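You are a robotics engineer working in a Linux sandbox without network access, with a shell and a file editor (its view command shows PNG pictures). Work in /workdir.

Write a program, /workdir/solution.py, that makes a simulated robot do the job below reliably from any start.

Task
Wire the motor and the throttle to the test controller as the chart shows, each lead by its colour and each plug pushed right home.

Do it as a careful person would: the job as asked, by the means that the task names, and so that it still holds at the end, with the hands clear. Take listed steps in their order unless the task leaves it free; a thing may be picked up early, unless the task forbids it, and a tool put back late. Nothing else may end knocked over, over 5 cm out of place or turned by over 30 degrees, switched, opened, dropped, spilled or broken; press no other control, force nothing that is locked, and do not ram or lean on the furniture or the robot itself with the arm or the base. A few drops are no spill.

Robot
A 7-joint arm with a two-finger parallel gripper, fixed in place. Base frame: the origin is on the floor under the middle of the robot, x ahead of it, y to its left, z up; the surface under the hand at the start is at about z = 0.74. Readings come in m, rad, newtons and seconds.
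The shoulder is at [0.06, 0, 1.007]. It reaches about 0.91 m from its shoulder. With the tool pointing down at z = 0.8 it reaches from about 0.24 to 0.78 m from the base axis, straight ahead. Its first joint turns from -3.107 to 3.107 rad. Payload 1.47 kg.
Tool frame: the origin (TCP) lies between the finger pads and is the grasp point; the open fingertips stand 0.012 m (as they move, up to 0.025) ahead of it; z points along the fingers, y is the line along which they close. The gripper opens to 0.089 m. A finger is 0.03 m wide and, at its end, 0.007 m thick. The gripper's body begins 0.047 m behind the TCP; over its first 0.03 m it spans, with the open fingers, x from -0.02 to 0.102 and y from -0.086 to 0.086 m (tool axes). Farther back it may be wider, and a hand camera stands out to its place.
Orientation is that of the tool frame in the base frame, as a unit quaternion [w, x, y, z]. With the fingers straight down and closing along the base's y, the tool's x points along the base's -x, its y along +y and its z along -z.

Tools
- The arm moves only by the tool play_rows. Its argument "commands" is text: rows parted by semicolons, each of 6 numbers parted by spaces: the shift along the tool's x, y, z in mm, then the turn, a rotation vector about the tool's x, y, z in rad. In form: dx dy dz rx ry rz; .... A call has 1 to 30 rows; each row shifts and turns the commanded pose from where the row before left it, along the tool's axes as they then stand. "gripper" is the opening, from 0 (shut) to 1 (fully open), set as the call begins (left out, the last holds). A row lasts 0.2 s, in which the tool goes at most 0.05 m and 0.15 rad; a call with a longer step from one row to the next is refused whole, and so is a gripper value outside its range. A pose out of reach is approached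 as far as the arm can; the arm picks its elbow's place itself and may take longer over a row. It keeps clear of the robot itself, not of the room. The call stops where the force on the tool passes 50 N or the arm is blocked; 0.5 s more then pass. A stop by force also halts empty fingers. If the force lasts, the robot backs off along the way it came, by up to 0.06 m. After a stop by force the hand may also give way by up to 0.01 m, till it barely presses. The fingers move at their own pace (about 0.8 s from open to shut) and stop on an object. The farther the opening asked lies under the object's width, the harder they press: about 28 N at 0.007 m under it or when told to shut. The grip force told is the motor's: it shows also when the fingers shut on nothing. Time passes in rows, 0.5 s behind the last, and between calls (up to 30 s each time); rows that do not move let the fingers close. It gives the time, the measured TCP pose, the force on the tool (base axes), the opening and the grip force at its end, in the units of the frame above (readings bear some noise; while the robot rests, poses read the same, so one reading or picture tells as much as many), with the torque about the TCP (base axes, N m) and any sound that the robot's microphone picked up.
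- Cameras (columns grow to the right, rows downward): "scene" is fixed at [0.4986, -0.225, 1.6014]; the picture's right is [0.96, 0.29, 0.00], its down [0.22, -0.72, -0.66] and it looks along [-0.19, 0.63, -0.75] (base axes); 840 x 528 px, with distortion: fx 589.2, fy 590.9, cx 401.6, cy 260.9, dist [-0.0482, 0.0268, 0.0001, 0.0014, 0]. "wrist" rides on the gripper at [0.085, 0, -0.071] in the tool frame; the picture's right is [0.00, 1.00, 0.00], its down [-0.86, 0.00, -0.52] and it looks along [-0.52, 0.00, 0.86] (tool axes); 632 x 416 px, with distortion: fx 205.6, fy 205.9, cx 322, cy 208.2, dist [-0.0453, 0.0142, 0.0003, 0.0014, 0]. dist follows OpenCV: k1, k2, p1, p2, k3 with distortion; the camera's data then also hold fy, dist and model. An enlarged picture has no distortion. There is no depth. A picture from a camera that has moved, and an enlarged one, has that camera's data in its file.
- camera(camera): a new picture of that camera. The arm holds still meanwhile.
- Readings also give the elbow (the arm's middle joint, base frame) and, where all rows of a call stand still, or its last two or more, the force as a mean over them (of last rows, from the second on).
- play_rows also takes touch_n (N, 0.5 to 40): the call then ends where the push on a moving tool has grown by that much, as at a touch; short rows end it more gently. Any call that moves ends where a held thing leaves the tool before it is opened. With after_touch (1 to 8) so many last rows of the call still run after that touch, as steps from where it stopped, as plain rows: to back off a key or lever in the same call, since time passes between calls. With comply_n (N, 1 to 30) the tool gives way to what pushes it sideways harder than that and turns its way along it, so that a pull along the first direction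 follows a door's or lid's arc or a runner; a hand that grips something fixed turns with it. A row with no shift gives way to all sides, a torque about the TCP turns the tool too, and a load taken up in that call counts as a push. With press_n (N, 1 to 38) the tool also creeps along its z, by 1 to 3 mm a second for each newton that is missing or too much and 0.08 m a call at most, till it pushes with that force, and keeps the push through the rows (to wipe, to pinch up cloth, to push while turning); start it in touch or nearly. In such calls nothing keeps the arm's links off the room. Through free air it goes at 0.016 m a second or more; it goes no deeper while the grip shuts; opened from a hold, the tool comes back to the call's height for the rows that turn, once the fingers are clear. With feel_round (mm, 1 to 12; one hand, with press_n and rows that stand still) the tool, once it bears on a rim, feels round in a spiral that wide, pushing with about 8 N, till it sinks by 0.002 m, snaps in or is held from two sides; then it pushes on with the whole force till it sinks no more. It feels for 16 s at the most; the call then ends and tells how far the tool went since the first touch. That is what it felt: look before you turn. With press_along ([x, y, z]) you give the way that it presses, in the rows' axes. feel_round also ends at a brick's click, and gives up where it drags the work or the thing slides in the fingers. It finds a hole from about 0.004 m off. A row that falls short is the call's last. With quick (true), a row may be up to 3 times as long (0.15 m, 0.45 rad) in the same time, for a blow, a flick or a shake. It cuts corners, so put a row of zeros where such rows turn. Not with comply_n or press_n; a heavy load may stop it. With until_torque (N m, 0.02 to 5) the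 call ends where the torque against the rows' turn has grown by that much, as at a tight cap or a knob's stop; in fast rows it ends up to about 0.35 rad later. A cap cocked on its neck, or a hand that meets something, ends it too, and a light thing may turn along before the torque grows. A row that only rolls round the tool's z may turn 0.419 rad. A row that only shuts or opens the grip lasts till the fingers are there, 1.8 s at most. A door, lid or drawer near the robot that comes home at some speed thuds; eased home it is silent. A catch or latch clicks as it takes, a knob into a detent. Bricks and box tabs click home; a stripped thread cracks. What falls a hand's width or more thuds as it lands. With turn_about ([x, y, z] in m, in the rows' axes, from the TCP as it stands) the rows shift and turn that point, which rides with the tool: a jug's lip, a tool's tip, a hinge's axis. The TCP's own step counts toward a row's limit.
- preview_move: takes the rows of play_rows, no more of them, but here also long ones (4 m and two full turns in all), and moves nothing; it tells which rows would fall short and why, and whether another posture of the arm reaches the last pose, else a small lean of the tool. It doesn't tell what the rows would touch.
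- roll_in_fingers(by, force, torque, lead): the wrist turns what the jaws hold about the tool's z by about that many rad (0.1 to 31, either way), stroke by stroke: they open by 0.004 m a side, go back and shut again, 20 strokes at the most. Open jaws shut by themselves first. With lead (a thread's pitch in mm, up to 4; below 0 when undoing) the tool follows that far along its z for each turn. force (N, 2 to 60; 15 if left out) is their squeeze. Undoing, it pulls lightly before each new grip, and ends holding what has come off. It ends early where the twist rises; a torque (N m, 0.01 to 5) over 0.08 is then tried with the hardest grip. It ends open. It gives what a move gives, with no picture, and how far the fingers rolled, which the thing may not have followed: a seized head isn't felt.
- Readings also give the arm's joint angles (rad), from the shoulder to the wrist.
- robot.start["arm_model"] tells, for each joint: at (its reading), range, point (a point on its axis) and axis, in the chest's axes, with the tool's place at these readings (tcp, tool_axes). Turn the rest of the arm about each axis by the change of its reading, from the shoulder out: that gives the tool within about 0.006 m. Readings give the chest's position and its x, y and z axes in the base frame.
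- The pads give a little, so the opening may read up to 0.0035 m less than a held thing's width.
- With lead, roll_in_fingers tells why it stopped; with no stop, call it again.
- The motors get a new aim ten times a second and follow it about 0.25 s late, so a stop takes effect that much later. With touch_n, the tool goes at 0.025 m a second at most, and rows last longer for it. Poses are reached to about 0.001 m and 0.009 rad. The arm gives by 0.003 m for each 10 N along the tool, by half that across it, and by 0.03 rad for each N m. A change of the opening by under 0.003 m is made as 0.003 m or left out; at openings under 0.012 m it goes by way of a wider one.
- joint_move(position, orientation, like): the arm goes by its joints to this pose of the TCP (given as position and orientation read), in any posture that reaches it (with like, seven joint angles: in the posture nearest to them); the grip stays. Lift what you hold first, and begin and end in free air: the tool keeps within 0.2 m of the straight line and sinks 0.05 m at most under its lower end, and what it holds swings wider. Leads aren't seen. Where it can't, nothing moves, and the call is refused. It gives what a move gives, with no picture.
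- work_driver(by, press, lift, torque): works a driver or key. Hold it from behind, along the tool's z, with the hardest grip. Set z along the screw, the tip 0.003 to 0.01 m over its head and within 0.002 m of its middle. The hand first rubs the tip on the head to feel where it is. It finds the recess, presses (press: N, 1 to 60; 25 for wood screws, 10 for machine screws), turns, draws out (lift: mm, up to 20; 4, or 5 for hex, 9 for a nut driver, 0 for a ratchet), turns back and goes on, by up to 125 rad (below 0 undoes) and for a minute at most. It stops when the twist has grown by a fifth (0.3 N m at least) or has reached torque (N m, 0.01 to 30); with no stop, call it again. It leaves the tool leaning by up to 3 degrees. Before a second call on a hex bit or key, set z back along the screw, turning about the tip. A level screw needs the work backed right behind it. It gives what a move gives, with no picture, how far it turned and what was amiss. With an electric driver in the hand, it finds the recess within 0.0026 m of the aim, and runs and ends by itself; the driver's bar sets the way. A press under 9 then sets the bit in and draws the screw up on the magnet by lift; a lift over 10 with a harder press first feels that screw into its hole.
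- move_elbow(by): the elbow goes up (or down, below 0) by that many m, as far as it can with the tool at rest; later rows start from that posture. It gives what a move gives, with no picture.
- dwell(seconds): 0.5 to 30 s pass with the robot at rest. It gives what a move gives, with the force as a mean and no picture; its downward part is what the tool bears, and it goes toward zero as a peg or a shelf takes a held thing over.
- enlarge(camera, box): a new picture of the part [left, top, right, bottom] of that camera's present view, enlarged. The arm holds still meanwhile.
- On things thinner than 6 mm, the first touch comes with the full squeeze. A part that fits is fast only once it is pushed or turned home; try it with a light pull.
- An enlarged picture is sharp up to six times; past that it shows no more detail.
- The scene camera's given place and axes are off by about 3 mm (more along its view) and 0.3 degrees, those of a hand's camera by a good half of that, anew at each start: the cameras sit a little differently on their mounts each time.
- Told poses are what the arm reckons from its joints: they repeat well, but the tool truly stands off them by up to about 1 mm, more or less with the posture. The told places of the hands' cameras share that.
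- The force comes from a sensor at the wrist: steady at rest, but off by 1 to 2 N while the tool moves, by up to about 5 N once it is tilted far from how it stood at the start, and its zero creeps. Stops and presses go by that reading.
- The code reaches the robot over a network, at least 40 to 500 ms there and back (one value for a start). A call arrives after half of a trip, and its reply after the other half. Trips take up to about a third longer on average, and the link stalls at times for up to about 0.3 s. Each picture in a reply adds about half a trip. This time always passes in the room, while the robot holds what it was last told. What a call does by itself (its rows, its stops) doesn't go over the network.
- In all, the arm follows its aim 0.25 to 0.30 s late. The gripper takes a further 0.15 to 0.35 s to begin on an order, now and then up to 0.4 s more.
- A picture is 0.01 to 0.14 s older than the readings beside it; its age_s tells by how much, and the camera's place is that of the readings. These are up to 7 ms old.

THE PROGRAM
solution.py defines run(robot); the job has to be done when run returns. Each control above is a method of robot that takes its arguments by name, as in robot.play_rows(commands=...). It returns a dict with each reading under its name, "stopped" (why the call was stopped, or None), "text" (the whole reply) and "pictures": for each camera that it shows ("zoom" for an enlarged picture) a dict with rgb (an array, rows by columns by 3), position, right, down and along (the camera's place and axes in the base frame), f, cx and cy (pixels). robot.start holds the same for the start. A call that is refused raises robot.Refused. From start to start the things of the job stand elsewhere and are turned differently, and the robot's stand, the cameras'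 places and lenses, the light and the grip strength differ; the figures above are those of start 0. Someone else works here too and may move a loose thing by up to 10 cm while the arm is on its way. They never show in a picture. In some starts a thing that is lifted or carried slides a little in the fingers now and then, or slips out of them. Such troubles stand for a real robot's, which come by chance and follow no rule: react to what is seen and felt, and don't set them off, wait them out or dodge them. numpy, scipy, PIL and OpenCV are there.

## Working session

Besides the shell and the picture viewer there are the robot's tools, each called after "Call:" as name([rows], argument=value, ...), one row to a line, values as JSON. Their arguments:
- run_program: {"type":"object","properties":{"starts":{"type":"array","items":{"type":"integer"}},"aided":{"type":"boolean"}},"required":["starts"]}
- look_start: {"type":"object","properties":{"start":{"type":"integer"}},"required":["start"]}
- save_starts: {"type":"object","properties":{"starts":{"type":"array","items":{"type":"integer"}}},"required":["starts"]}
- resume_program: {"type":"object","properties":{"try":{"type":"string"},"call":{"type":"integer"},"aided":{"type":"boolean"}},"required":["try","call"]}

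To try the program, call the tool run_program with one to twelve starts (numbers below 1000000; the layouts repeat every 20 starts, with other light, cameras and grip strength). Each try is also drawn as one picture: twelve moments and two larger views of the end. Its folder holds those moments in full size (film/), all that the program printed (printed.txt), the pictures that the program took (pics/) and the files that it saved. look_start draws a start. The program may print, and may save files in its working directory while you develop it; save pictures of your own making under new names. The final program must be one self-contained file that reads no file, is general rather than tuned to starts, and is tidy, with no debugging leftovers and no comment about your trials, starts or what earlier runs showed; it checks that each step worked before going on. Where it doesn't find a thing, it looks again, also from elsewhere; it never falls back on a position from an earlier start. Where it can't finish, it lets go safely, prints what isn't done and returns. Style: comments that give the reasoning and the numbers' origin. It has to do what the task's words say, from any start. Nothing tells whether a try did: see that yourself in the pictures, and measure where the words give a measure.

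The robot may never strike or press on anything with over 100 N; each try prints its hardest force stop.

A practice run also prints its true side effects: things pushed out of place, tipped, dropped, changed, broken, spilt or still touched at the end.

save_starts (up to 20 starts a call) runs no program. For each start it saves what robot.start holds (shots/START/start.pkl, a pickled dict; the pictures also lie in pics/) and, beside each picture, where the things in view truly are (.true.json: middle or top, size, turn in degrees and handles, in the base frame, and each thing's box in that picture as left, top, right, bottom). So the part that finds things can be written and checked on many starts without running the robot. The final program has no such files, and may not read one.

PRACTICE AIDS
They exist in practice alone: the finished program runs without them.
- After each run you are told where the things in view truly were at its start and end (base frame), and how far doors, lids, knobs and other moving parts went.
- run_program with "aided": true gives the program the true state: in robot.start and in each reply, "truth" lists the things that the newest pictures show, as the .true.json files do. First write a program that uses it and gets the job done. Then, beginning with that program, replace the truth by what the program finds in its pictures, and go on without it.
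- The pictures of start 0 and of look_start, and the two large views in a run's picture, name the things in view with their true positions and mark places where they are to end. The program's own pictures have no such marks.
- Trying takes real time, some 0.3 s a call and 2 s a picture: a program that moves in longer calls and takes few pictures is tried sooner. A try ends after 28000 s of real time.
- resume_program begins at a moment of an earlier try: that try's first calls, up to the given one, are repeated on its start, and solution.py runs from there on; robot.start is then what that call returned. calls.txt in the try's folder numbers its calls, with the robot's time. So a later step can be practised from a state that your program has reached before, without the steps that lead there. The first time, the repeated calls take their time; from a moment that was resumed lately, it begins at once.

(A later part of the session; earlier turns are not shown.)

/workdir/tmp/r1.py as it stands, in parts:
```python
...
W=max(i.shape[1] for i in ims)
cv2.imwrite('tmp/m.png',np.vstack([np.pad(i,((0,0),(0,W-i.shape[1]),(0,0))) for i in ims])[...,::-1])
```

```bash
cd /workdir; sed -n 1420,1810p solution.py
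```

```text
                break
            merit = self.merit(later, step)
            if merit is not None:
                merits.append(merit - charge)
        # Failing that, any pull that brings the plug toward the open bench in front is a step on.
        s, n, _ = self.row.local(plug.at)
        return max(merits, default=-3.5 - 15 * np.hypot(s - np.clip(s, -0.35, 0.35), n + 0.13))

    def plan_drag(self, step):
        """(point of the cord, grasp, shift) for the pull that should leave the plug lying best, or None."""
        plug, options = step.plug, []
        for point, yaw, length in self.holds(step):
            grasps = [cord_grasp(point, yaw + flip, rad(lean)) for lean in (0, 14, 28) for flip in (0, np.pi)]
            grasp = next((pose for pose in grasps if self.fits(pose, CORD_OPENING)), None)
            if grasp is None:
                continue
            # A finger that lands on another cord can't close on this one.
            taken = 1 - self.seen.finger_room(plug.colour, point, yaw)
            cost = min(100 * taken, 4 + 10 * taken) + 3 * length
            for angle, pull in itertools.product(rad(np.arange(-100, 101, 25)), (0.04, 0.07, 0.10, 0.14, 0.18, 0.22)):
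                shift = -heading(yaw + angle) * pull
                after = self.towed(plug, point + shift, length + BODY[0] + BOOT)
                if np.linalg.norm(after.at - plug.at) < 0.015 or not self.can_pull_to(step, point + shift, length):
                    continue
                # Fingers that are drawn through the loop of a plugged-in lead pull it taut.
                through_loop = self.seen.gap(np.linspace(point, point + shift, 30), self.loops()) < 0.012
                options.append((cost + 3 * pull + 0.3 * abs(angle) + 2 * through_loop, after, point, grasp, shift))
        best, choice = -np.inf, None
        for cost, after, point, grasp, shift in sorted(options, key=lambda option: option[0]):
            if BEST_MERIT - cost < best:
                break
            score = self.prospect(after, step) - cost
            way = grasp.toward(grasp.shifted(shift), 0.03)
            if score > best and all(self.fits(pose, CORD_OPENING) for pose in way):
                best, choice = score, (point, grasp, shift)
        return choice


# ---- Doing the work ----

GIVE = 0.00045       # m that the arm gives for each newton of a level push, measured against a seated plug
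PUSH_N = 42          # plugs need up to about 35 N, and the robot stops by itself at 50 N
# Where the pin is aimed, right of and above the socket as seen. It finds the hole from about 1.5 mm off.
AIMS = [(0, 0), (0, 0.001), (0, -0.001), (0.0015, 0), (-0.0015, 0)]
WAITING_GAP = 0.032  # a plug waits this far from its seat, where the camera sees its pin against the bench


class Job(Planner):
    """Plugs the leads in."""

    def __init__(self, robot):
        super().__init__(robot)
        self.held = None
        self.confirmed = set()

    # ---- Taking and carrying a plug ----

    def look_closely(self, grasp, point):
        """A sight from straight above a point, with the hand drawn back from its grasp so as not to hide it."""
        pose = grasp.shifted(UP * 0.055 - heading(grasp.yaw) * 0.035)
        while self.room(pose) < 0.004:
            pose = pose.shifted(UP * 0.01)
        self.travel(pose, GRIP_OPENING)
        self.arm.rest()
        return self.sight(point, 3)

    def measure_lying(self, plug, grasp):
        """The plug as it lies now (somebody may have moved it), and whether a cord lies where the fingers go."""
        sight = self.look_closely(grasp, plug.at)
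        near = [found for found in sight.plugs(plug.colour) if np.linalg.norm(found.at - plug.at) < 0.02]
        if not near:
            raise Trouble("the %s plug isn't where it was seen" % plug.colour)
        fit = fit_lying(sight.view, near[0], sight.grey)
        best = fit if fit.support > 0.55 else near[0]
        plug = self.plug_on_bench(plug.colour, best.at, best.yaw)
        plug.under = sight.cover(best)
        beside = plug.points(corners(np.arange(-0.028, 0.017, 0.002), np.arange(-0.021, 0.022, 0.002), (-0.005,)))
        return plug, (sight.read(sight.others(plug.colour), beside) > 0.5).sum() > 4

    def descend(self, pose, width):
        """Down to a pose, feeling the last 18 mm; returns how far above it the fingers were stopped."""
        arm = self.arm
        self.travel(pose.shifted(UP * 0.018), width)
        arm.settle(pose.shifted(UP * 0.018))
        self.among_leads = True
        if arm.go(pose, step=0.003, touch_n=2.5):
            arm.shift(UP * 0.0007)
        return arm.at[2] - pose.at[2]

    def note_held(self, plug):
        """Once the fingers have shut on a plug, the pads have centred it and squared it to themselves."""
        arm = self.arm
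        if not 0.011 < arm.width < 0.016:
            raise Trouble("the fingers didn't close on the %s plug alone" % plug.colour)
        facing = 0 if np.cos(plug.yaw - arm.pose.yaw) > 0 else np.pi
        self.held = Plug(plug.colour, (plug.at - arm.at) @ arm.axes * [1, 0, 1],
                         arm.axes.T @ turn(UP * (arm.pose.yaw + facing)))

    def take(self, plug, grasp, crowded):
        """Grips and lifts a plug. Beside a cord the fingertips stay 4.3 mm up, so that they close above it."""
        arm, over_cord = self.arm, grasp.shifted(UP * 0.004)
        self.awkward.append((plug.colour, "plug", plug.at))
        self.descend(over_cord if crowded else grasp, GRIP_OPENING)
        if arm.at[2] > grasp.at[2] + 0.007:
            raise Trouble("something lies beside the %s plug" % plug.colour)
        arm.grip(0)
        if arm.width > 0.016 and arm.at[2] < grasp.at[2] + 0.003:
            arm.grip(GRIP_OPENING)
            arm.go(over_cord)
            arm.grip(0)
        self.note_held(plug)
        marked = self.awkward.pop()
        self.carry(arm.pose.shifted(UP * (CARRY_H - BODY[2])))
        # A cord that has come between the fingers above the plug would be carried off with it. It hides a sixth.
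        if self.measure_held() < 0.87:
            self.awkward.append(marked)
            raise Trouble("a cord lies over the %s plug" % plug.colour)

    def carry(self, *poses):
        """Moves the held plug, and stops before a snagged cord could pull another plug out."""
        arm = self.arm
        arm.go(*poses, step=0.01, touch_n=SNAG_N)
        if arm.width < 0.011:
            colour, self.held = self.held.colour, None
            raise Trouble("the %s plug slipped out of the fingers" % colour)
        if np.linalg.norm(arm.at - poses[-1].at) > 0.005:
            raise Trouble("the %s lead couldn't be carried on" % self.held.colour)

    def measure_held(self):
        """Finds how the plug sits between the pads; returns the share of its top that no other lead hides."""
        arm = self.arm
        guess = self.held.carried_by(arm.at, arm.axes)
        view = arm.look(guess.points([0.004, 0, 0]), 4.5)
        fit = fit_held(view, guess, self.grey)
        if fit.support < 0.45 or fit.filled < 0.5:
            raise Trouble("the %s plug doesn't show clearly in the fingers" % guess.colour)
        self.held = fit.seen_from(arm.at, arm.axes)
        top = fit.points(corners(np.linspace(-0.012, 0.012, 13), np.linspace(-0.0045, 0.0045, 6), (BODY[2],)))
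        shares = {name: np.nan_to_num(view.sample(top, own_colour(view, name, self.grey))).mean() for name in TINT}
        # Between the fingers a white plug is in deep shadow, so it is judged by the lack of colour.
        return shares.get(fit.colour, 1 - sum(shares.values()))

    def way_to(self, goal, lanes):
        """Level corners of a way for the held plug: out to a lane along the row, turning there, and in again."""
        start, outline = self.arm.pose, self.held.points(corners((-0.023, 0.029), (-0.008, 0.008), (-0.007,)))

        def in_lane(pose, n):
            here = self.row.local(pose.at + pose.axes @ self.held.at)[1]
            return pose.shifted(self.row.normal * min(0.0, n - here))

        def clear(pose):
            plug_room = distance_to_things(self.row.local(pose.at + outline @ pose.axes.T), self.seated).min()
            return min(self.room(pose, 0.015), plug_room - 0.002) if in_reach(pose) else -1.0

        ways = [[in_lane(start, n), in_lane(goal, n), goal] for n in lanes]
        rooms = []
        for way in ways:
            rooms.append(min(clear(pose) for a, b in zip([start] + way, way) for pose in a.toward(b, 0.01)))
            if rooms[-1] > min(0.004, clear(start) - 0.0005, clear(goal) - 0.0005):
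                return way
        if max(rooms) < -0.002:
            raise Trouble("there is no free way for the %s plug" % self.held.colour)
        return ways[int(np.argmax(rooms))]

    def let_go(self, height=0.09):
        """Lowers a held plug until it touches, opens the fingers a little and rises straight out of the leads."""
        arm = self.arm
        if self.held is not None and arm.width > 0.011:
            now = self.held.carried_by(arm.at, arm.axes)
            s, n, h = self.row.local(now.at)
            back = max(0.0, n + 0.10) if abs(s) < 0.33 and h > 0.02 else 0.0
            low = arm.pose.shifted(UP * (BODY[2] + 0.002 - h) - self.row.normal * back)
            while self.room(low) < 0 and low.at[2] < arm.at[2]:
                low = low.shifted(UP * 0.004)
            if back > 0.002:
                arm.shift(-self.row.normal * back, step=0.01, touch_n=SNAG_N)
            arm.shift(UP * (low.at[2] - arm.at[2]), step=0.005, touch_n=3)
        self.held = None
        if arm.width < GRIP_OPENING - 0.004:
            arm.grip(GRIP_OPENING if arm.width > 0.008 else CORD_OPENING)
        self.rise(height)

    # ---- Plugging in ----

    def zero_force(self):
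        """The sensor's zero creeps and shifts as the hand turns, so it is taken just before each push."""
        self.arm.rest(2)
        self.free_force = self.arm.force

    def push(self, line, gap):
        """Pushes the held plug, `gap` short of its seat, along the sockets' axis; returns whether it went home.

        The arm gives unequally in different directions, so a plain push would cock the plug and jam it. Instead the
        push grows by some newtons at a time, and each step also takes out the side force that the last one left.
        Until the first touch, the steps keep the hand on the line through the point `line`.
        """
        arm, row = self.arm, self.row
        start, ordered, arm.sounds = arm.at, np.zeros(3), ""
        touched, last_steps = False, 0
        for _ in range(40):
            force, went = (arm.force - self.free_force) @ row.axes, (arm.at - start) @ row.normal
            astray, snapped = (line - arm.at) @ row.axes, "snap" in arm.sounds
            touched |= np.linalg.norm(force) > 2.0
            last_steps += (snapped and -force[1] > 20) or -force[1] > PUSH_N - 4
            # A pin on the hole's rim stops within 2 mm, one in the hole not before 5 mm; a cocked plug leads astray.
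            on_rim = -force[1] > 14 and gap - went > PIN[self.held.colour] - 0.0035
            jammed = on_rim or np.hypot(*astray[::2]) > 0.0035
            if last_steps > 2 - snapped or jammed or went > gap + 0.006 or arm.width < 0.011:
                break
            step = GIVE * force if touched else 0.7 * astray
            step[1] = GIVE * min(7, PUSH_N + force[1]) if touched else 0.0015
            ordered += row.axes @ step
            if arm.play([np.r_[row.axes @ step @ arm.axes * 1000, 0, 0, 0]]):
                return "snap" in arm.sounds
        # Taking back what the arm has given leaves it without force, and the plug where it is.
        arm.play([np.r_[0.9 * (arm.at - start - ordered) @ arm.axes * 1000, 0, 0, 0]])
        return snapped or (went > gap and not jammed)

    def plug_home(self, socket, line):
        """Pushes the held plug home and lets go of it or, if it won't go, draws it out again; returns which."""
        arm, normal = self.arm, self.row.normal
        seat = self.home(self.held, socket)
        if self.push(line, (seat.at - arm.at) @ normal):
            self.seated[socket], self.held = self.held.colour, None
            arm.grip(GRIP_OPENING)
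            # The push may have brought the fingertips up to the panel.
            arm.shift(-normal * 0.003)
            self.rise(0.09)
            return True
        self.seated.pop(socket, None)
        arm.shift(normal * ((seat.at - arm.at) @ normal - WAITING_GAP), step=0.004)
        self.carry(arm.pose.shifted(UP * (CARRY_H - SOCKET_H)))
        return False

    def insert(self, step):
        """Carries the held plug to its socket and plugs it in."""
        row, socket, colour = self.row, step.socket, self.held.colour
        waiting = self.home(self.held, socket, WAITING_GAP).shifted(UP * (CARRY_H - SOCKET_H))
        self.carry(*self.way_to(waiting, self.lanes(step)))
        for right, up in AIMS:
            self.measure_held()
            if not self.fits(self.home(self.held, socket, 0.003)):
                raise Trouble("the %s plug has slid in the fingers" % colour)
            before = self.home(self.held, socket, PIN[colour] + 0.0045).shifted(row.axes @ [right, 0, up])
            self.carry(before.shifted(-row.normal * 0.005), before)
            self.zero_force()
            if self.plug_home(socket, before.at):
                return
        raise Trouble("the %s plug doesn't go into %s" % (colour, socket))

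    def plug_at(self, socket, colour):
        """The plug in a socket, as seen from straight above it; None if there is none."""
        guess = self.plug_in(socket, colour)
        self.station(SOCKETS[socket], -0.035, 0.19, 20, width=GRIP_OPENING)
        fit = fit_seated(self.arm.look(guess.at, 5), guess, self.grey)
        return Plug(colour, fit.at, guess.axes) if fit.support > 0.55 and fit.filled > 0.5 else None

    def push_again(self, plug, socket):
        """Takes a plug that stands out of its socket by its body and pushes it home, if need be from the start."""
        grasp = self.direct_grasp(plug, socket)
        if grasp is None or self.descend(grasp, GRIP_OPENING) > 0.004:
            raise Trouble("something is in the way beside the plug in %s" % socket)
        self.zero_force()
        self.arm.grip(0)
        self.note_held(plug)
        if not self.plug_home(socket, self.arm.at):
            self.measure_held()
            self.insert(Step(plug, socket, None))

    def confirm(self, socket):
        """Looks at the plug in a socket, and pushes it again unless it sits flush.

        The look is good to about 0.7 mm. A plug that has been pushed a second time gets the benefit of the doubt.
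        """
        colour = self.seated[socket]
        self.confirmed.discard(socket)
        for pushes in range(3):
            plug = self.plug_at(socket, colour)
            if plug is None:
                del self.seated[socket]
                break
            if (self.plug_in(socket, colour).at - plug.at) @ self.row.normal < (0.0013 if pushes else 0.0009):
                return self.confirmed.add(socket)
            if pushes < 2:
                self.push_again(plug, socket)
        raise Trouble("the %s plug isn't home in %s" % (colour, socket))

    # ---- Clearing an awkward plug ----

    def lay_down(self, step):
        """Lays the held plug where it can be taken better, pointing toward the boxes as far as may be."""
        pose = self.plan_lay_down(self.held, step)
        if pose is not None:
            self.carry(*self.way_to(pose.shifted(UP * (CARRY_H - BODY[2])), (0.2, -0.09, -0.12, -0.15, -0.18)))
            self.arm.go(pose, step=0.005, touch_n=3)
        self.let_go()

    def drag(self, colour, point, grasp, shift):
        """Pinches the cord and draws it over the bench, and the plug behind it."""
        arm = self.arm
        self.awkward.append((colour, "cord", point))
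        sight = self.look_closely(grasp, point)
        side, offsets = grasp.axes[:, 1], np.arange(-0.012, 0.0121, 0.0005)
        strip = point + offsets[:, None, None] * side + np.linspace(-0.008, 0.008, 9)[:, None] * heading(grasp.yaw)
        profile = ndimage.gaussian_filter1d(sight.read(sight.own[colour], strip).mean(1), 2)
        if profile.max() < 0.4:
            raise Trouble("the %s cord isn't where it was seen" % colour)
        grasp = grasp.shifted(side * offsets[profile.argmax()])
        self.descend(grasp.shifted(-UP * 0.002), CORD_OPENING)
        arm.grip(0)
        if not 0.002 < arm.width < 0.0055:
            raise Trouble("the fingers didn't close on the %s cord alone" % colour)
        start = arm.pose.shifted(UP * 0.016)
        arm.go(start, start.shifted(shift), step=0.01, touch_n=SNAG_N)
        arm.shift(-UP * 0.010, step=0.005, touch_n=3)
        self.let_go()

    # ---- The whole job ----

    def work_on(self, step):
        """Plugs one end of a lead in or, if that can't be done as it lies, shifts it."""
        plug, socket, colour = step.plug, step.socket, step.plug.colour
        grasp = self.direct_grasp(plug, socket) or self.any_grasp(plug)
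        if grasp and not self.is_awkward(colour, plug.at):
            plug, crowded = self.measure_lying(plug, grasp)
            step, direct = step._replace(plug=plug), self.direct_grasp(plug, socket)
            grasp = direct or self.any_grasp(plug)
            if grasp and not plug.under:
                self.take(plug, grasp, crowded)
                if not direct or not self.fits(self.home(self.held, socket, 0.002)):
                    return self.lay_down(step)
                self.insert(step)
                return self.confirm(socket)
        # Seen from aloft, a plug that hangs in a socket looks like one that lies at the foot of the box.
        for name in self.free_sockets(colour):
            if np.linalg.norm((self.plug_in(name, colour).at - plug.at)[:2]) < 0.035 and self.plug_at(name, colour):
                self.seated[name] = colour
                return self.confirm(name)
        pull = self.plan_drag(step)
        if pull is None:
            self.awkward.clear()
            raise Trouble("neither the %s plug nor its cord can be taken" % colour)
        return self.drag(colour, *pull)

    def check_all(self):
        """Looks at each socket once more, since a later cord may have tugged at an earlier plug."""
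        for socket in SOCKETS:
            self.confirm(socket)

    def prepare(self):
        self.find_boxes()
        self.calibrate()
        self.measure_sockets()
        self.wiring = self.read_wiring()

    def wire(self):
        """Returns once all ten plugs have been seen to be home."""
        # Ten plugs take ten rounds; the rest are for clearing awkward plugs and for second tries.
        for _ in range(60):
            wanted = {colour: len(self.free_sockets(colour)) for colour in self.wiring if self.free_sockets(colour)}
            socket = None
            try:
                self.let_go(ALOFT_H)
                if not wanted:
                    return self.check_all()
                self.seen = self.survey(wanted)
                step = self.next_step()
                socket = step.socket
                self.work_on(step)
            except (Trouble, self.arm.robot.Refused) as trouble:
                print("Trying again: %s." % str(trouble)[:80])
                self.failures[socket] += 1
        raise Trouble("too many steps have failed")


def run(robot):
    job = Job(robot)
    try:
        try:
            job.prepare()
            job.wire()
        finally:
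            job.let_go(ALOFT_H)
        print("All ten plugs are home.")
    except (Trouble, robot.Refused) as trouble:
        print("Giving up: %s." % trouble)
        missing = [name for name in SOCKETS if name not in job.confirmed]
        print("Sockets not seen to be wired: %s." % (", ".join(missing) or "none"))
```

```bash
cd /workdir; cp solution.py tmp/final_v1.py
```

```text
(no output)
```

Call:
run_program(starts=[500,501,502,503,504,505,506,507,508,509,510,511])

```text
start 500: the program ran to its end; ended at 1172 s after 636 calls; force stops 0; side effects: none; picture: runs/034_start500/film.png
truly, at the start (base frame, m): yellow lead middle [0.158, 0.416, 0.743]; yellow plug middle [0.151, 0.54, 0.747], turned -16.0 degrees; yellow plug middle [0.228, 0.518, 0.747], turned -16.0 degrees; green lead middle [0.08, 0.54, 0.743]; green plug middle [0.106, 0.66, 0.747], turned -31.0 degrees; green plug middle [0.175, 0.619, 0.747], turned -31.0 degrees; blue lead middle [0.259, 0.378, 0.746]; blue plug middle [0.327, 0.479, 0.747], turned -55.0 degrees; blue plug middle [0.373, 0.414, 0.747], turned -55.0 degrees; white lead middle [0.279, 0.252, 0.743]; white plug middle [0.324, 0.369, 0.747], turned -40.0 degrees; white plug middle [0.386, 0.317, 0.747], turned -40.0 degrees; red lead middle [0.445, 0.135, 0.743]; red plug middle [0.514, 0.24, 0.747], turned -52.0 degrees; red plug middle [0.564, 0.177, 0.747], turned -52.0 degrees
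truly, at the end (base frame, m): yellow lead middle [0.17, 0.522, 0.758]; yellow plug middle [0.173, 0.669, 0.779], turned -45.0 degrees; yellow plug middle [0.316, 0.526, 0.78], turned -46.0 degrees; green lead middle [0.256, 0.511, 0.777]; green plug middle [0.204, 0.638, 0.78], turned 135.0 degrees; green plug middle [0.379, 0.464, 0.78], turned -45.0 degrees; blue lead middle [0.21, 0.478, 0.761]; blue plug middle [0.235, 0.607, 0.78], turned -45.0 degrees; blue plug middle [0.347, 0.495, 0.78], turned -45.0 degrees; white lead middle [0.262, 0.43, 0.76]; white plug middle [0.267, 0.578, 0.78], turned -45.0 degrees; white plug middle [0.411, 0.434, 0.78], turned -45.0 degrees; red lead middle [0.389, 0.292, 0.76]; red plug middle [0.442, 0.403, 0.78], turned -45.0 degrees; red plug middle [0.504, 0.342, 0.78], turned -45.0 degrees; wiring chart middle [0.583, 0.694, 0.928], turned -48.0 degrees
Trying again: something lies beside the green plug.
All ten plugs are home.

start 501: the program ran to its end; ended at 1005 s after 538 calls; force stops 0; side effects: none; picture: runs/034_start501/film.png
truly, at the start (base frame, m): yellow lead middle [0.242, 0.323, 0.743]; yellow plug middle [0.234, 0.447, 0.747], turned -15.0 degrees; yellow plug middle [0.311, 0.426, 0.747], turned -15.0 degrees; green lead middle [0.113, 0.599, 0.743]; green plug middle [0.206, 0.681, 0.747], turned -67.0 degrees; green plug middle [0.237, 0.607, 0.747], turned -67.0 degrees; blue lead middle [0.343, 0.231, 0.743]; blue plug middle [0.401, 0.341, 0.747], turned -46.0 degrees; blue plug middle [0.456, 0.283, 0.747], turned -46.0 degrees; white lead middle [0.45, 0.169, 0.743]; white plug middle [0.539, 0.257, 0.747], turned -64.0 degrees; white plug middle [0.574,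 0.186, 0.747], turned -64.0 degrees; red lead middle [0.662, 0.063, 0.743]; red plug middle [0.691, 0.185, 0.747], turned -32.0 degrees; red plug middle [0.759, 0.143, 0.747], turned -32.0 degrees
truly, at the end (base frame, m): yellow lead middle [0.277, 0.415, 0.759]; yellow plug middle [0.279, 0.563, 0.78], turned -45.0 degrees; yellow plug middle [0.422, 0.42, 0.78], turned -45.0 degrees; green lead middle [0.325, 0.378, 0.762]; green plug middle [0.31, 0.532, 0.78], turned -44.0 degrees; green plug middle [0.485, 0.358, 0.78], turned -45.0 degrees; blue lead middle [0.316, 0.369, 0.758]; blue plug middle [0.341, 0.501, 0.78], turned -45.0 degrees; blue plug middle [0.454, 0.389, 0.78], turned -45.0 degrees; white lead middle [0.369, 0.323, 0.76]; white plug middle [0.373, 0.471, 0.78], turned -45.0 degrees; white plug middle [0.517, 0.328, 0.78], turned -45.0 degrees; red lead middle [0.495, 0.185, 0.76]; red plug middle [0.549, 0.297, 0.78], turned -45.0 degrees; red plug middle [0.61, 0.236, 0.78], turned -45.0 degrees; wiring chart middle [0.757, 0.514, 0.928], turned -48.0 degrees
All ten plugs are home.

start 502: the program ran to its end; ended at 1101 s after 669 calls; force stops 0; side effects: none; picture: runs/034_start502/film.png
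truly, at the start (base frame, m): yellow lead middle [0.342, 0.313, 0.744]; yellow plug middle [0.462, 0.285, 0.747], turned -122.0 degrees; yellow plug middle [0.42, 0.217, 0.747], turned -122.0 degrees; green lead middle [0.436, 0.42, 0.743]; green plug middle [0.551, 0.466, 0.747], turned -87.0 degrees; green plug middle [0.555, 0.387, 0.747], turned -86.0 degrees; blue lead middle [0.386, 0.237, 0.743]; blue plug middle [0.509, 0.226, 0.747], turned -114.0 degrees; blue plug middle [0.476, 0.153, 0.747], turned -114.0 degrees; white lead middle [0.307, 0.021, 0.743]; white plug middle [0.416, 0.082, 0.747], turned -79.0 degrees; white plug middle [0.431, 0.004, 0.747], turned -79.0 degrees; red lead middle [0.381, -0.208, 0.743]; red plug middle [0.485, -0.138, 0.747], turned -74.0 degrees; red plug middle [0.507, -0.215, 0.747], turned -74.0 degrees
truly, at the end (base frame, m): yellow lead middle [0.439, 0.252, 0.76]; yellow plug middle [0.545, 0.351, 0.779], turned -90.0 degrees; yellow plug middle [0.546, 0.148, 0.78], turned -91.0 degrees; green lead middle [0.446, 0.185, 0.764]; green plug middle [0.545, 0.307, 0.781], turned -90.0 degrees; green plug middle [0.546, 0.06, 0.78], turned -90.0 degrees; blue lead middle [0.435, 0.183, 0.757]; blue plug middle [0.546, 0.263, 0.78], turned -90.0 degrees; blue plug middle [0.546, 0.104, 0.78], turned -90.0 degrees; white lead middle [0.439, 0.118, 0.761]; white plug middle [0.547, 0.219, 0.78], turned -90.0 degrees; white plug middle [0.547, 0.016, 0.78], turned -90.0 degrees; red lead middle [0.431, -0.069, 0.76]; red plug middle [0.548, -0.028, 0.78], turned -90.0 degrees; red plug middle [0.548, -0.115, 0.78], turned -90.0 degrees; wiring chart middle [0.858, 0.006, 0.928], turned -95.0 degrees
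Trying again: something lies beside the green plug.
All ten plugs are home.

start 503: the program ran to its end; ended at 947 s after 568 calls; force stops 0; side effects: none; picture: runs/034_start503/film.png
truly, at the start (base frame, m): yellow lead middle [0.197, 0.496, 0.743]; yellow plug middle [0.297, 0.568, 0.747], turned -73.0 degrees; yellow plug middle [0.321, 0.491, 0.747], turned -73.0 degrees; green lead middle [0.158, 0.727, 0.743]; green plug middle [0.256, 0.802, 0.747], turned -72.0 degrees; green plug middle [0.281, 0.726, 0.747], turned -72.0 degrees; blue lead middle [0.363, 0.406, 0.743]; blue plug middle [0.415, 0.518, 0.747], turned -44.0 degrees; blue plug middle [0.473, 0.463, 0.747], turned -44.0 degrees; white lead middle [0.437, 0.253, 0.743]; white plug middle [0.525, 0.342, 0.747], turned -63.0 degrees; white plug middle [0.561, 0.271, 0.747], turned -63.0 degrees; red lead middle [0.636, 0.115, 0.743]; red plug middle [0.63, 0.241, 0.747], turned -16.0 degrees; red plug middle [0.707, 0.219, 0.747], turned -16.0 degrees
truly, at the end (base frame, m): yellow lead middle [0.325, 0.517, 0.764]; yellow plug middle [0.314, 0.669, 0.779], turned -45.0 degrees; yellow plug middle [0.458, 0.526, 0.78], turned -45.0 degrees; green lead middle [0.358, 0.485, 0.764]; green plug middle [0.345, 0.638, 0.78], turned -45.0 degrees; green plug middle [0.52, 0.464, 0.78], turned -46.0 degrees; blue lead middle [0.355, 0.472, 0.758]; blue plug middle [0.376, 0.607, 0.78], turned -45.0 degrees; blue plug middle [0.489, 0.495, 0.78], turned -45.0 degrees; white lead middle [0.403, 0.429, 0.761]; white plug middle [0.409, 0.578, 0.78], turned -45.0 degrees; white plug middle [0.552, 0.434, 0.78], turned -45.0 degrees; red lead middle [0.53,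 0.292, 0.76]; red plug middle [0.584, 0.403, 0.78], turned -45.0 degrees; red plug middle [0.645, 0.342, 0.78], turned -45.0 degrees
All ten plugs are home.

start 504: the program ran to its end; ended at 965 s after 546 calls; force stops 0; side effects: none; picture: runs/034_start504/film.png
truly, at the start (base frame, m): yellow lead middle [0.279, 0.489, 0.743]; yellow plug middle [0.351, 0.595, 0.747], turned -59.0 degrees; yellow plug middle [0.392, 0.526, 0.747], turned -59.0 degrees; green lead middle [0.123, 0.544, 0.743]; green plug middle [0.23, 0.606, 0.747], turned -79.0 degrees; green plug middle [0.246, 0.528, 0.747], turned -79.0 degrees; blue lead middle [0.397, 0.353, 0.743]; blue plug middle [0.476, 0.448, 0.747], turned -59.0 degrees; blue plug middle [0.518, 0.38, 0.747], turned -59.0 degrees; white lead middle [0.36, 0.273, 0.744]; white plug middle [0.444, 0.367, 0.747], turned -60.0 degrees; white plug middle [0.483, 0.297, 0.747], turned -60.0 degrees; red lead middle [0.732, 0.083, 0.743]; red plug middle [0.761, 0.206, 0.747], turned -32.0 degrees; red plug middle [0.829, 0.164, 0.747], turned -32.0 degrees
truly, at the end (base frame, m): yellow lead middle [0.352, 0.483, 0.759]; yellow plug middle [0.35, 0.634, 0.78], turned -45.0 degrees; yellow plug middle [0.493, 0.491, 0.78], turned -45.0 degrees; green lead middle [0.396, 0.446, 0.765]; green plug middle [0.381, 0.603, 0.78], turned -45.0 degrees; green plug middle [0.555, 0.428, 0.78], turned -45.0 degrees; blue lead middle [0.387, 0.439, 0.76]; blue plug middle [0.412, 0.572, 0.78], turned -45.0 degrees; blue plug middle [0.524, 0.46, 0.78], turned -45.0 degrees; white lead middle [0.438, 0.395, 0.76]; white plug middle [0.444, 0.542, 0.78], turned -45.0 degrees; white plug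 middle [0.588, 0.399, 0.78], turned -45.0 degrees; red lead middle [0.566, 0.256, 0.76]; red plug middle [0.619, 0.368, 0.78], turned -45.0 degrees; red plug middle [0.681, 0.306, 0.78], turned -45.0 degrees
All ten plugs are home.

start 505: the program ran to its end; ended at 869 s after 537 calls; force stops 0; side effects: none; picture: runs/034_start505/film.png
truly, at the start (base frame, m): yellow lead middle [0.285, 0.357, 0.743]; yellow plug middle [0.341, 0.467, 0.747], turned -46.0 degrees; yellow plug middle [0.397, 0.41, 0.747], turned -46.0 degrees; green lead middle [0.162, 0.544, 0.743]; green plug middle [0.263, 0.616, 0.747], turned -73.0 degrees; green plug middle [0.286, 0.539, 0.747], turned -73.0 degrees; blue lead middle [0.381, 0.227, 0.743]; blue plug middle [0.456, 0.325, 0.747], turned -56.0 degrees; blue plug middle [0.501, 0.258, 0.747], turned -56.0 degrees; white lead middle [0.49, 0.194, 0.743]; white plug middle [0.591, 0.273, 0.747], turned -75.0 degrees; white plug middle [0.612, 0.196, 0.747], turned -75.0 degrees; red lead middle [0.647, 0.078, 0.743]; red plug middle [0.739, 0.164, 0.747], turned -66.0 degrees; red plug middle [0.772, 0.091, 0.747], turned -66.0 degrees
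truly, at the end (base frame, m): yellow lead middle [0.347, 0.416, 0.759]; yellow plug middle [0.35, 0.563, 0.78], turned -45.0 degrees; yellow plug middle [0.493, 0.42, 0.78], turned -45.0 degrees; green lead middle [0.396, 0.376, 0.765]; green plug middle [0.381, 0.532, 0.78], turned -45.0 degrees; green plug middle [0.555, 0.358, 0.78], turned -45.0 degrees; blue lead middle [0.389, 0.367, 0.759]; blue plug middle [0.412, 0.501, 0.78], turned -45.0 degrees; blue plug middle [0.524, 0.389, 0.78], turned -45.0 degrees; white lead middle [0.443, 0.32, 0.76]; white plug middle [0.444, 0.471, 0.78], turned -45.0 degrees; white plug middle [0.588, 0.328, 0.78], turned -45.0 degrees; red lead middle [0.566, 0.185, 0.76]; red plug middle [0.619, 0.297, 0.78], turned -45.0 degrees; red plug middle [0.681, 0.235, 0.78], turned -45.0 degrees
All ten plugs are home.

start 506: the program ran to its end; ended at 903 s after 541 calls; force stops 0; side effects: none; picture: runs/034_start506/film.png
truly, at the start (base frame, m): yellow lead middle [0.215, 0.488, 0.743]; yellow plug middle [0.245, 0.608, 0.747], turned -33.0 degrees; yellow plug middle [0.312, 0.565, 0.747], turned -33.0 degrees; green lead middle [0.058, 0.683, 0.743]; green plug middle [0.084, 0.804, 0.747], turned -31.0 degrees; green plug middle [0.153, 0.763, 0.747], turned -31.0 degrees; blue lead middle [0.343, 0.364, 0.743]; blue plug middle [0.348, 0.486, 0.747], turned -20.0 degrees; blue plug middle [0.423, 0.461, 0.747], turned -19.0 degrees; white lead middle [0.388, 0.262, 0.744]; white plug middle [0.383, 0.391, 0.747], turned -13.0 degrees; white plug middle [0.462, 0.361, 0.747], turned -19.0 degrees; red lead middle [0.459, 0.217, 0.744]; red plug middle [0.533, 0.316, 0.747], turned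 -56.0 degrees; red plug middle [0.58, 0.256, 0.747], turned -59.0 degrees
truly, at the end (base frame, m): yellow lead middle [0.205, 0.557, 0.759]; yellow plug middle [0.208, 0.705, 0.78], turned -45.0 degrees; yellow plug middle [0.352, 0.561, 0.78], turned -45.0 degrees; green lead middle [0.255, 0.518, 0.764]; green plug middle [0.239, 0.674, 0.78], turned -45.0 degrees; green plug middle [0.414, 0.499, 0.78], turned -45.0 degrees; blue lead middle [0.249, 0.507, 0.758]; blue plug middle [0.27, 0.643, 0.78], turned -45.0 degrees; blue plug middle [0.383, 0.53, 0.78], turned -45.0 degrees; white lead middle [0.298, 0.464, 0.761]; white plug middle [0.303, 0.613, 0.78], turned -44.0 degrees; white plug middle [0.446, 0.469, 0.78], turned -45.0 degrees; red lead middle [0.424, 0.327, 0.76]; red plug middle [0.478, 0.439, 0.78], turned -45.0 degrees; red plug middle [0.539, 0.377, 0.78], turned -45.0 degrees
All ten plugs are home.

start 507: the program ran to its end; ended at 1012 s after 535 calls; force stops 0; side effects: none; picture: runs/034_start507/film.png
truly, at the start (base frame, m): yellow lead middle [0.141, 0.421, 0.75]; yellow plug middle [0.197, 0.509, 0.747], turned -46.0 degrees; yellow plug middle [0.253, 0.452, 0.747], turned -46.0 degrees; green lead middle [0.031, 0.408, 0.741]; green plug middle [0.084, 0.521, 0.747], turned -44.0 degrees; green plug middle [0.141, 0.464, 0.747], turned -44.0 degrees; blue lead middle [0.264, 0.279, 0.743]; blue plug middle [0.323, 0.388, 0.747], turned -47.0 degrees; blue plug middle [0.377, 0.33, 0.747], turned -47.0 degrees; white lead middle [0.377, 0.209, 0.743]; white plug middle [0.449, 0.311, 0.747], turned -54.0 degrees; white plug middle [0.496, 0.246, 0.747], turned -54.0 degrees; red lead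 middle [0.569, 0.094, 0.743]; red plug middle [0.584, 0.219, 0.747], turned -26.0 degrees; red plug middle [0.656, 0.185, 0.747], turned -26.0 degrees
truly, at the end (base frame, m): yellow lead middle [0.202, 0.505, 0.762]; yellow plug middle [0.208, 0.634, 0.78], turned -45.0 degrees; yellow plug middle [0.352, 0.491, 0.78], turned -45.0 degrees; green lead middle [0.256, 0.446, 0.761]; green plug middle [0.239, 0.603, 0.78], turned -45.0 degrees; green plug middle [0.414, 0.429, 0.78], turned -46.0 degrees; blue lead middle [0.249, 0.437, 0.758]; blue plug middle [0.27, 0.572, 0.78], turned -45.0 degrees; blue plug middle [0.383, 0.46, 0.78], turned -45.0 degrees; white lead middle [0.298, 0.393, 0.761]; white plug middle [0.303, 0.542, 0.78], turned -45.0 degrees; white plug middle [0.446, 0.398, 0.78], turned -45.0 degrees; red lead middle [0.424, 0.256, 0.76]; red plug middle [0.478, 0.368, 0.78], turned -45.0 degrees; red plug middle [0.539, 0.306, 0.78], turned -45.0 degrees
All ten plugs are home.

start 508: the program ran to its end; ended at 1042 s after 560 calls; force stops 0; side effects: none; picture: runs/034_start508/film.png
truly, at the start (base frame, m): yellow lead middle [0.352, 0.291, 0.743]; yellow plug middle [0.425, 0.384, 0.747], turned -54.0 degrees; yellow plug middle [0.475, 0.323, 0.747], turned -63.0 degrees; green lead middle [0.31, 0.398, 0.743]; green plug middle [0.343, 0.522, 0.747], turned -26.0 degrees; green plug middle [0.404, 0.468, 0.747], turned -28.0 degrees; blue lead middle [0.478, 0.291, 0.743]; blue plug middle [0.541, 0.397, 0.747], turned -52.0 degrees; blue plug middle [0.594, 0.336, 0.747], turned -49.0 degrees; white lead middle [0.485, 0.17, 0.743]; white plug middle [0.55, 0.277, 0.747], turned -50.0 degrees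; white plug middle [0.602, 0.216, 0.747], turned -50.0 degrees; red lead middle [0.705, 0.013, 0.743]; red plug middle [0.722, 0.138, 0.747], turned -26.0 degrees; red plug middle [0.794, 0.102, 0.747], turned -26.0 degrees
truly, at the end (base frame, m): yellow lead middle [0.382, 0.452, 0.759]; yellow plug middle [0.385, 0.599, 0.78], turned -45.0 degrees; yellow plug middle [0.529, 0.455, 0.78], turned -45.0 degrees; green lead middle [0.433, 0.41, 0.762]; green plug middle [0.416, 0.567, 0.78], turned -45.0 degrees; green plug middle [0.591, 0.393, 0.78], turned -45.0 degrees; blue lead middle [0.422, 0.404, 0.759]; blue plug middle [0.447, 0.536, 0.78], turned -45.0 degrees; blue plug middle [0.56, 0.424, 0.78], turned -45.0 degrees; white lead middle [0.474, 0.359, 0.761]; white plug middle [0.48, 0.507, 0.78], turned -45.0 degrees; white plug middle [0.623, 0.363, 0.78], turned -45.0 degrees; red lead middle [0.601, 0.221, 0.76]; red plug middle [0.655, 0.332, 0.78], turned -45.0 degrees; red plug middle [0.716, 0.271, 0.78], turned -45.0 degrees; wiring chart middle [0.867, 0.589, 0.928], turned -35.0 degrees
All ten plugs are home.

start 509: the program ran to its end; ended at 1076 s after 583 calls; force stops 0; side effects: none; picture: runs/034_start509/film.png
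truly, at the start (base frame, m): yellow lead middle [0.225, 0.452, 0.743]; yellow plug middle [0.32, 0.532, 0.747], turned -69.0 degrees; yellow plug middle [0.349, 0.457, 0.747], turned -69.0 degrees; green lead middle [0.21, 0.627, 0.743]; green plug middle [0.247, 0.745, 0.747], turned -36.0 degrees; green plug middle [0.312, 0.698, 0.747], turned -36.0 degrees; blue lead middle [0.364, 0.396, 0.743]; blue plug middle [0.449, 0.485, 0.747], turned -62.0 degrees; blue plug middle [0.486, 0.415, 0.747], turned -62.0 degrees; white lead middle [0.466, 0.202, 0.743]; white plug middle [0.513, 0.318, 0.747], turned -40.0 degrees; white plug middle [0.574, 0.266, 0.747], turned -40.0 degrees; red lead middle [0.676, 0.099, 0.743]; red plug middle [0.659, 0.223, 0.747], turned -11.0 degrees; red plug middle [0.737, 0.208, 0.747], turned -11.0 degrees
truly, at the end (base frame, m): yellow lead middle [0.347, 0.486, 0.759]; yellow plug middle [0.35, 0.634, 0.78], turned -45.0 degrees; yellow plug middle [0.493, 0.491, 0.78], turned -45.0 degrees; green lead middle [0.395, 0.448, 0.764]; green plug middle [0.381, 0.603, 0.78], turned -45.0 degrees; green plug middle [0.555, 0.429, 0.78], turned -45.0 degrees; blue lead middle [0.386, 0.441, 0.759]; blue plug middle [0.412, 0.572, 0.78], turned -45.0 degrees; blue plug middle [0.524, 0.46, 0.78], turned -45.0 degrees; white lead middle [0.439, 0.394, 0.76]; white plug middle [0.444, 0.542, 0.78], turned -45.0 degrees; white plug middle [0.588, 0.399, 0.78], turned -45.0 degrees; red lead middle [0.565, 0.256, 0.76]; red plug middle [0.619, 0.368, 0.78], turned -45.0 degrees; red plug middle [0.681, 0.306, 0.78], turned -45.0 degrees; wiring chart middle [0.88, 0.552, 0.928], turned -56.0 degrees
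All ten plugs are home.

start 510: the program ran to its end; ended at 915 s after 530 calls; force stops 0; side effects: none; picture: runs/034_start510/film.png
truly, at the start (base frame, m): yellow lead middle [0.231, 0.455, 0.743]; yellow plug middle [0.315, 0.546, 0.747], turned -62.0 degrees; yellow plug middle [0.353, 0.475, 0.747], turned -62.0 degrees; green lead middle [0.095, 0.601, 0.743]; green plug middle [0.194, 0.675, 0.747], turned -72.0 degrees; green plug middle [0.218, 0.599, 0.747], turned -72.0 degrees; blue lead middle [0.367, 0.37, 0.743]; blue plug middle [0.424, 0.48, 0.747], turned -46.0 degrees; blue plug middle [0.48, 0.423, 0.747], turned -46.0 degrees; white lead middle [0.453, 0.263, 0.743]; white plug middle [0.531, 0.361, 0.747], turned -57.0 degrees; white plug middle [0.574, 0.294, 0.747], turned -57.0 degrees; red lead middle [0.514, 0.173, 0.743]; red plug middle [0.606, 0.258, 0.747], turned -66.0 degrees; red plug middle [0.639, 0.185, 0.747], turned -66.0 degrees
truly, at the end (base frame, m): yellow lead middle [0.311, 0.522, 0.759]; yellow plug middle [0.314, 0.669, 0.78], turned -45.0 degrees; yellow plug middle [0.458, 0.526, 0.78], turned -45.0 degrees; green lead middle [0.361, 0.481, 0.765]; green plug middle [0.345, 0.638, 0.78], turned -45.0 degrees; green plug middle [0.52, 0.464, 0.78], turned -45.0 degrees; blue lead middle [0.354, 0.473, 0.759]; blue plug middle [0.376, 0.607, 0.78], turned -45.0 degrees; blue plug middle [0.489, 0.495, 0.78], turned -45.0 degrees; white lead middle [0.404, 0.428, 0.761]; white plug middle [0.409, 0.578, 0.78], turned -45.0 degrees; white plug middle [0.552, 0.434, 0.78], turned -45.0 degrees; red lead middle [0.53, 0.292, 0.76]; red plug middle [0.584, 0.403, 0.78], turned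 -45.0 degrees; red plug middle [0.645, 0.342, 0.78], turned -45.0 degrees
All ten plugs are home.

start 511: the program ran to its end; ended at 1010 s after 622 calls; force stops 0; side effects: none; picture: runs/034_start511/film.png
truly, at the start (base frame, m): yellow lead middle [0.215, 0.433, 0.743]; yellow plug middle [0.229, 0.546, 0.747], turned -15.0 degrees; yellow plug middle [0.306, 0.525, 0.747], turned -15.0 degrees; green lead middle [0.103, 0.631, 0.743]; green plug middle [0.124, 0.753, 0.747], turned -29.0 degrees; green plug middle [0.194, 0.714, 0.747], turned -29.0 degrees; blue lead middle [0.249, 0.34, 0.743]; blue plug middle [0.299, 0.453, 0.747], turned -43.0 degrees; blue plug middle [0.358, 0.399, 0.747], turned -43.0 degrees; white lead middle [0.335, 0.221, 0.743]; white plug middle [0.374, 0.341, 0.747], turned -36.0 degrees; white plug middle [0.438, 0.293, 0.747], turned -36.0 degrees; red lead middle [0.559, 0.175, 0.743]; red plug middle [0.656, 0.255, 0.747], turned -69.0 degrees; red plug middle [0.685, 0.181, 0.747], turned -69.0 degrees
truly, at the end (base frame, m): yellow lead middle [0.21, 0.485, 0.76]; yellow plug middle [0.208, 0.634, 0.78], turned -44.0 degrees; yellow plug middle [0.352, 0.491, 0.78], turned -45.0 degrees; green lead middle [0.248, 0.461, 0.764]; green plug middle [0.239, 0.603, 0.78], turned -45.0 degrees; green plug middle [0.414, 0.429, 0.78], turned -46.0 degrees; blue lead middle [0.249, 0.437, 0.758]; blue plug middle [0.27, 0.572, 0.78], turned -45.0 degrees; blue plug middle [0.383, 0.46, 0.78], turned -45.0 degrees; white lead middle [0.297, 0.394, 0.761]; white plug middle [0.303, 0.542, 0.78], turned -45.0 degrees; white plug middle [0.446, 0.399, 0.78], turned -45.0 degrees; red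 lead middle [0.424, 0.256, 0.76]; red plug middle [0.478, 0.368, 0.78], turned -45.0 degrees; red plug middle [0.539, 0.306, 0.78], turned -45.0 degrees
All ten plugs are home.
```

View /workdir/runs/034_start500/film.png

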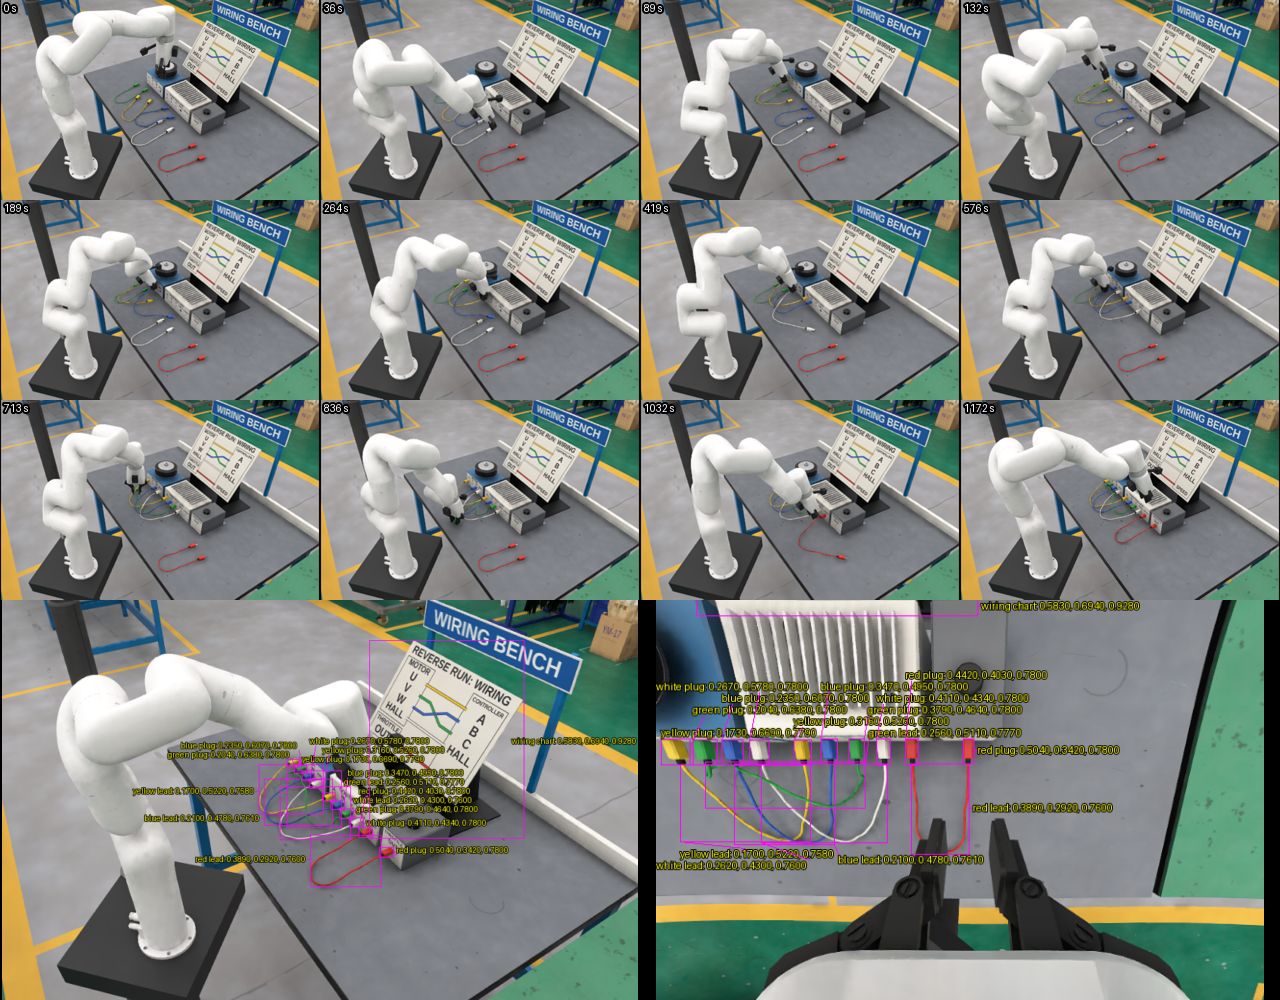

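```bash
cd /workdir; ls runs/034_start500 runs/034_start500/film; ls runs/034_start500/pics | tail -30; tail -5 runs/034_start500/calls.txt; cat runs/034_start500/printed.txt
```

```text
runs/034_start500:
calls.txt
film
film.png
pics
printed.txt
solution.py

runs/034_start500/film:
00_0s.png
01_36s.png
02_89s.png
03_132s.png
04_189s.png
05_264s.png
06_419s.png
07_576s.png
08_713s.png
09_836s.png
10_1032s.png
11_1172s.png
627_zoom.json
627_zoom.png
631_zoom.json
631_zoom.png
636_zoom.json
636_zoom.png
638_zoom.json
638_zoom.png
661_zoom.json
661_zoom.png
666_zoom.json
666_zoom.png
669_zoom.json
669_zoom.png
672_zoom.json
672_zoom.png
675_zoom.json
675_zoom.png
678_zoom.json
678_zoom.png
682_zoom.json
682_zoom.png
685_zoom.json
685_zoom.png
688_zoom.json
688_zoom.png
691_zoom.json
691_zoom.png
694_zoom.json
694_zoom.png
632 1160.1 s enlarge
633 1162.3 s play_rows
634 1163.3 s play_rows
635 1163.5 s enlarge
636 1171.3 s play_rows
Trying again: something lies beside the green plug.
All ten plugs are home.
```

```bash
cd /workdir; cat > tmp/last10.py <<'E'
import sys,glob,cv2,numpy as np
run=sys.argv[1]; rows=[]
for st in sys.argv[2:]:
    fs=sorted(glob.glob(f'runs/{run}_start{st}/pics/*_zoom.png'),key=lambda f:int(f.split('/')[-1].split('_')[0]))[-10:]
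    ims=[]
    for f in fs:
        im=cv2.imread(f); h,w=im.shape[:2]
        im=im[:, w//2-int(h*0.3):w//2+int(h*0.3)]
        ims.append(cv2.resize(im,(156,260),interpolation=cv2.INTER_AREA))
    r=np.hstack(ims); cv2.putText(r,st,(3,16),0,0.6,(0,0,255),2); rows.append(r)
cv2.imwrite('tmp/m.png',np.vstack(rows))
E
python3 tmp/last10.py 034 500 501 502 503 504 505; cp tmp/m.png tmp/m1.png; python3 tmp/last10.py 034 506 507 508 509 510 511
```

```text
(no output)
```

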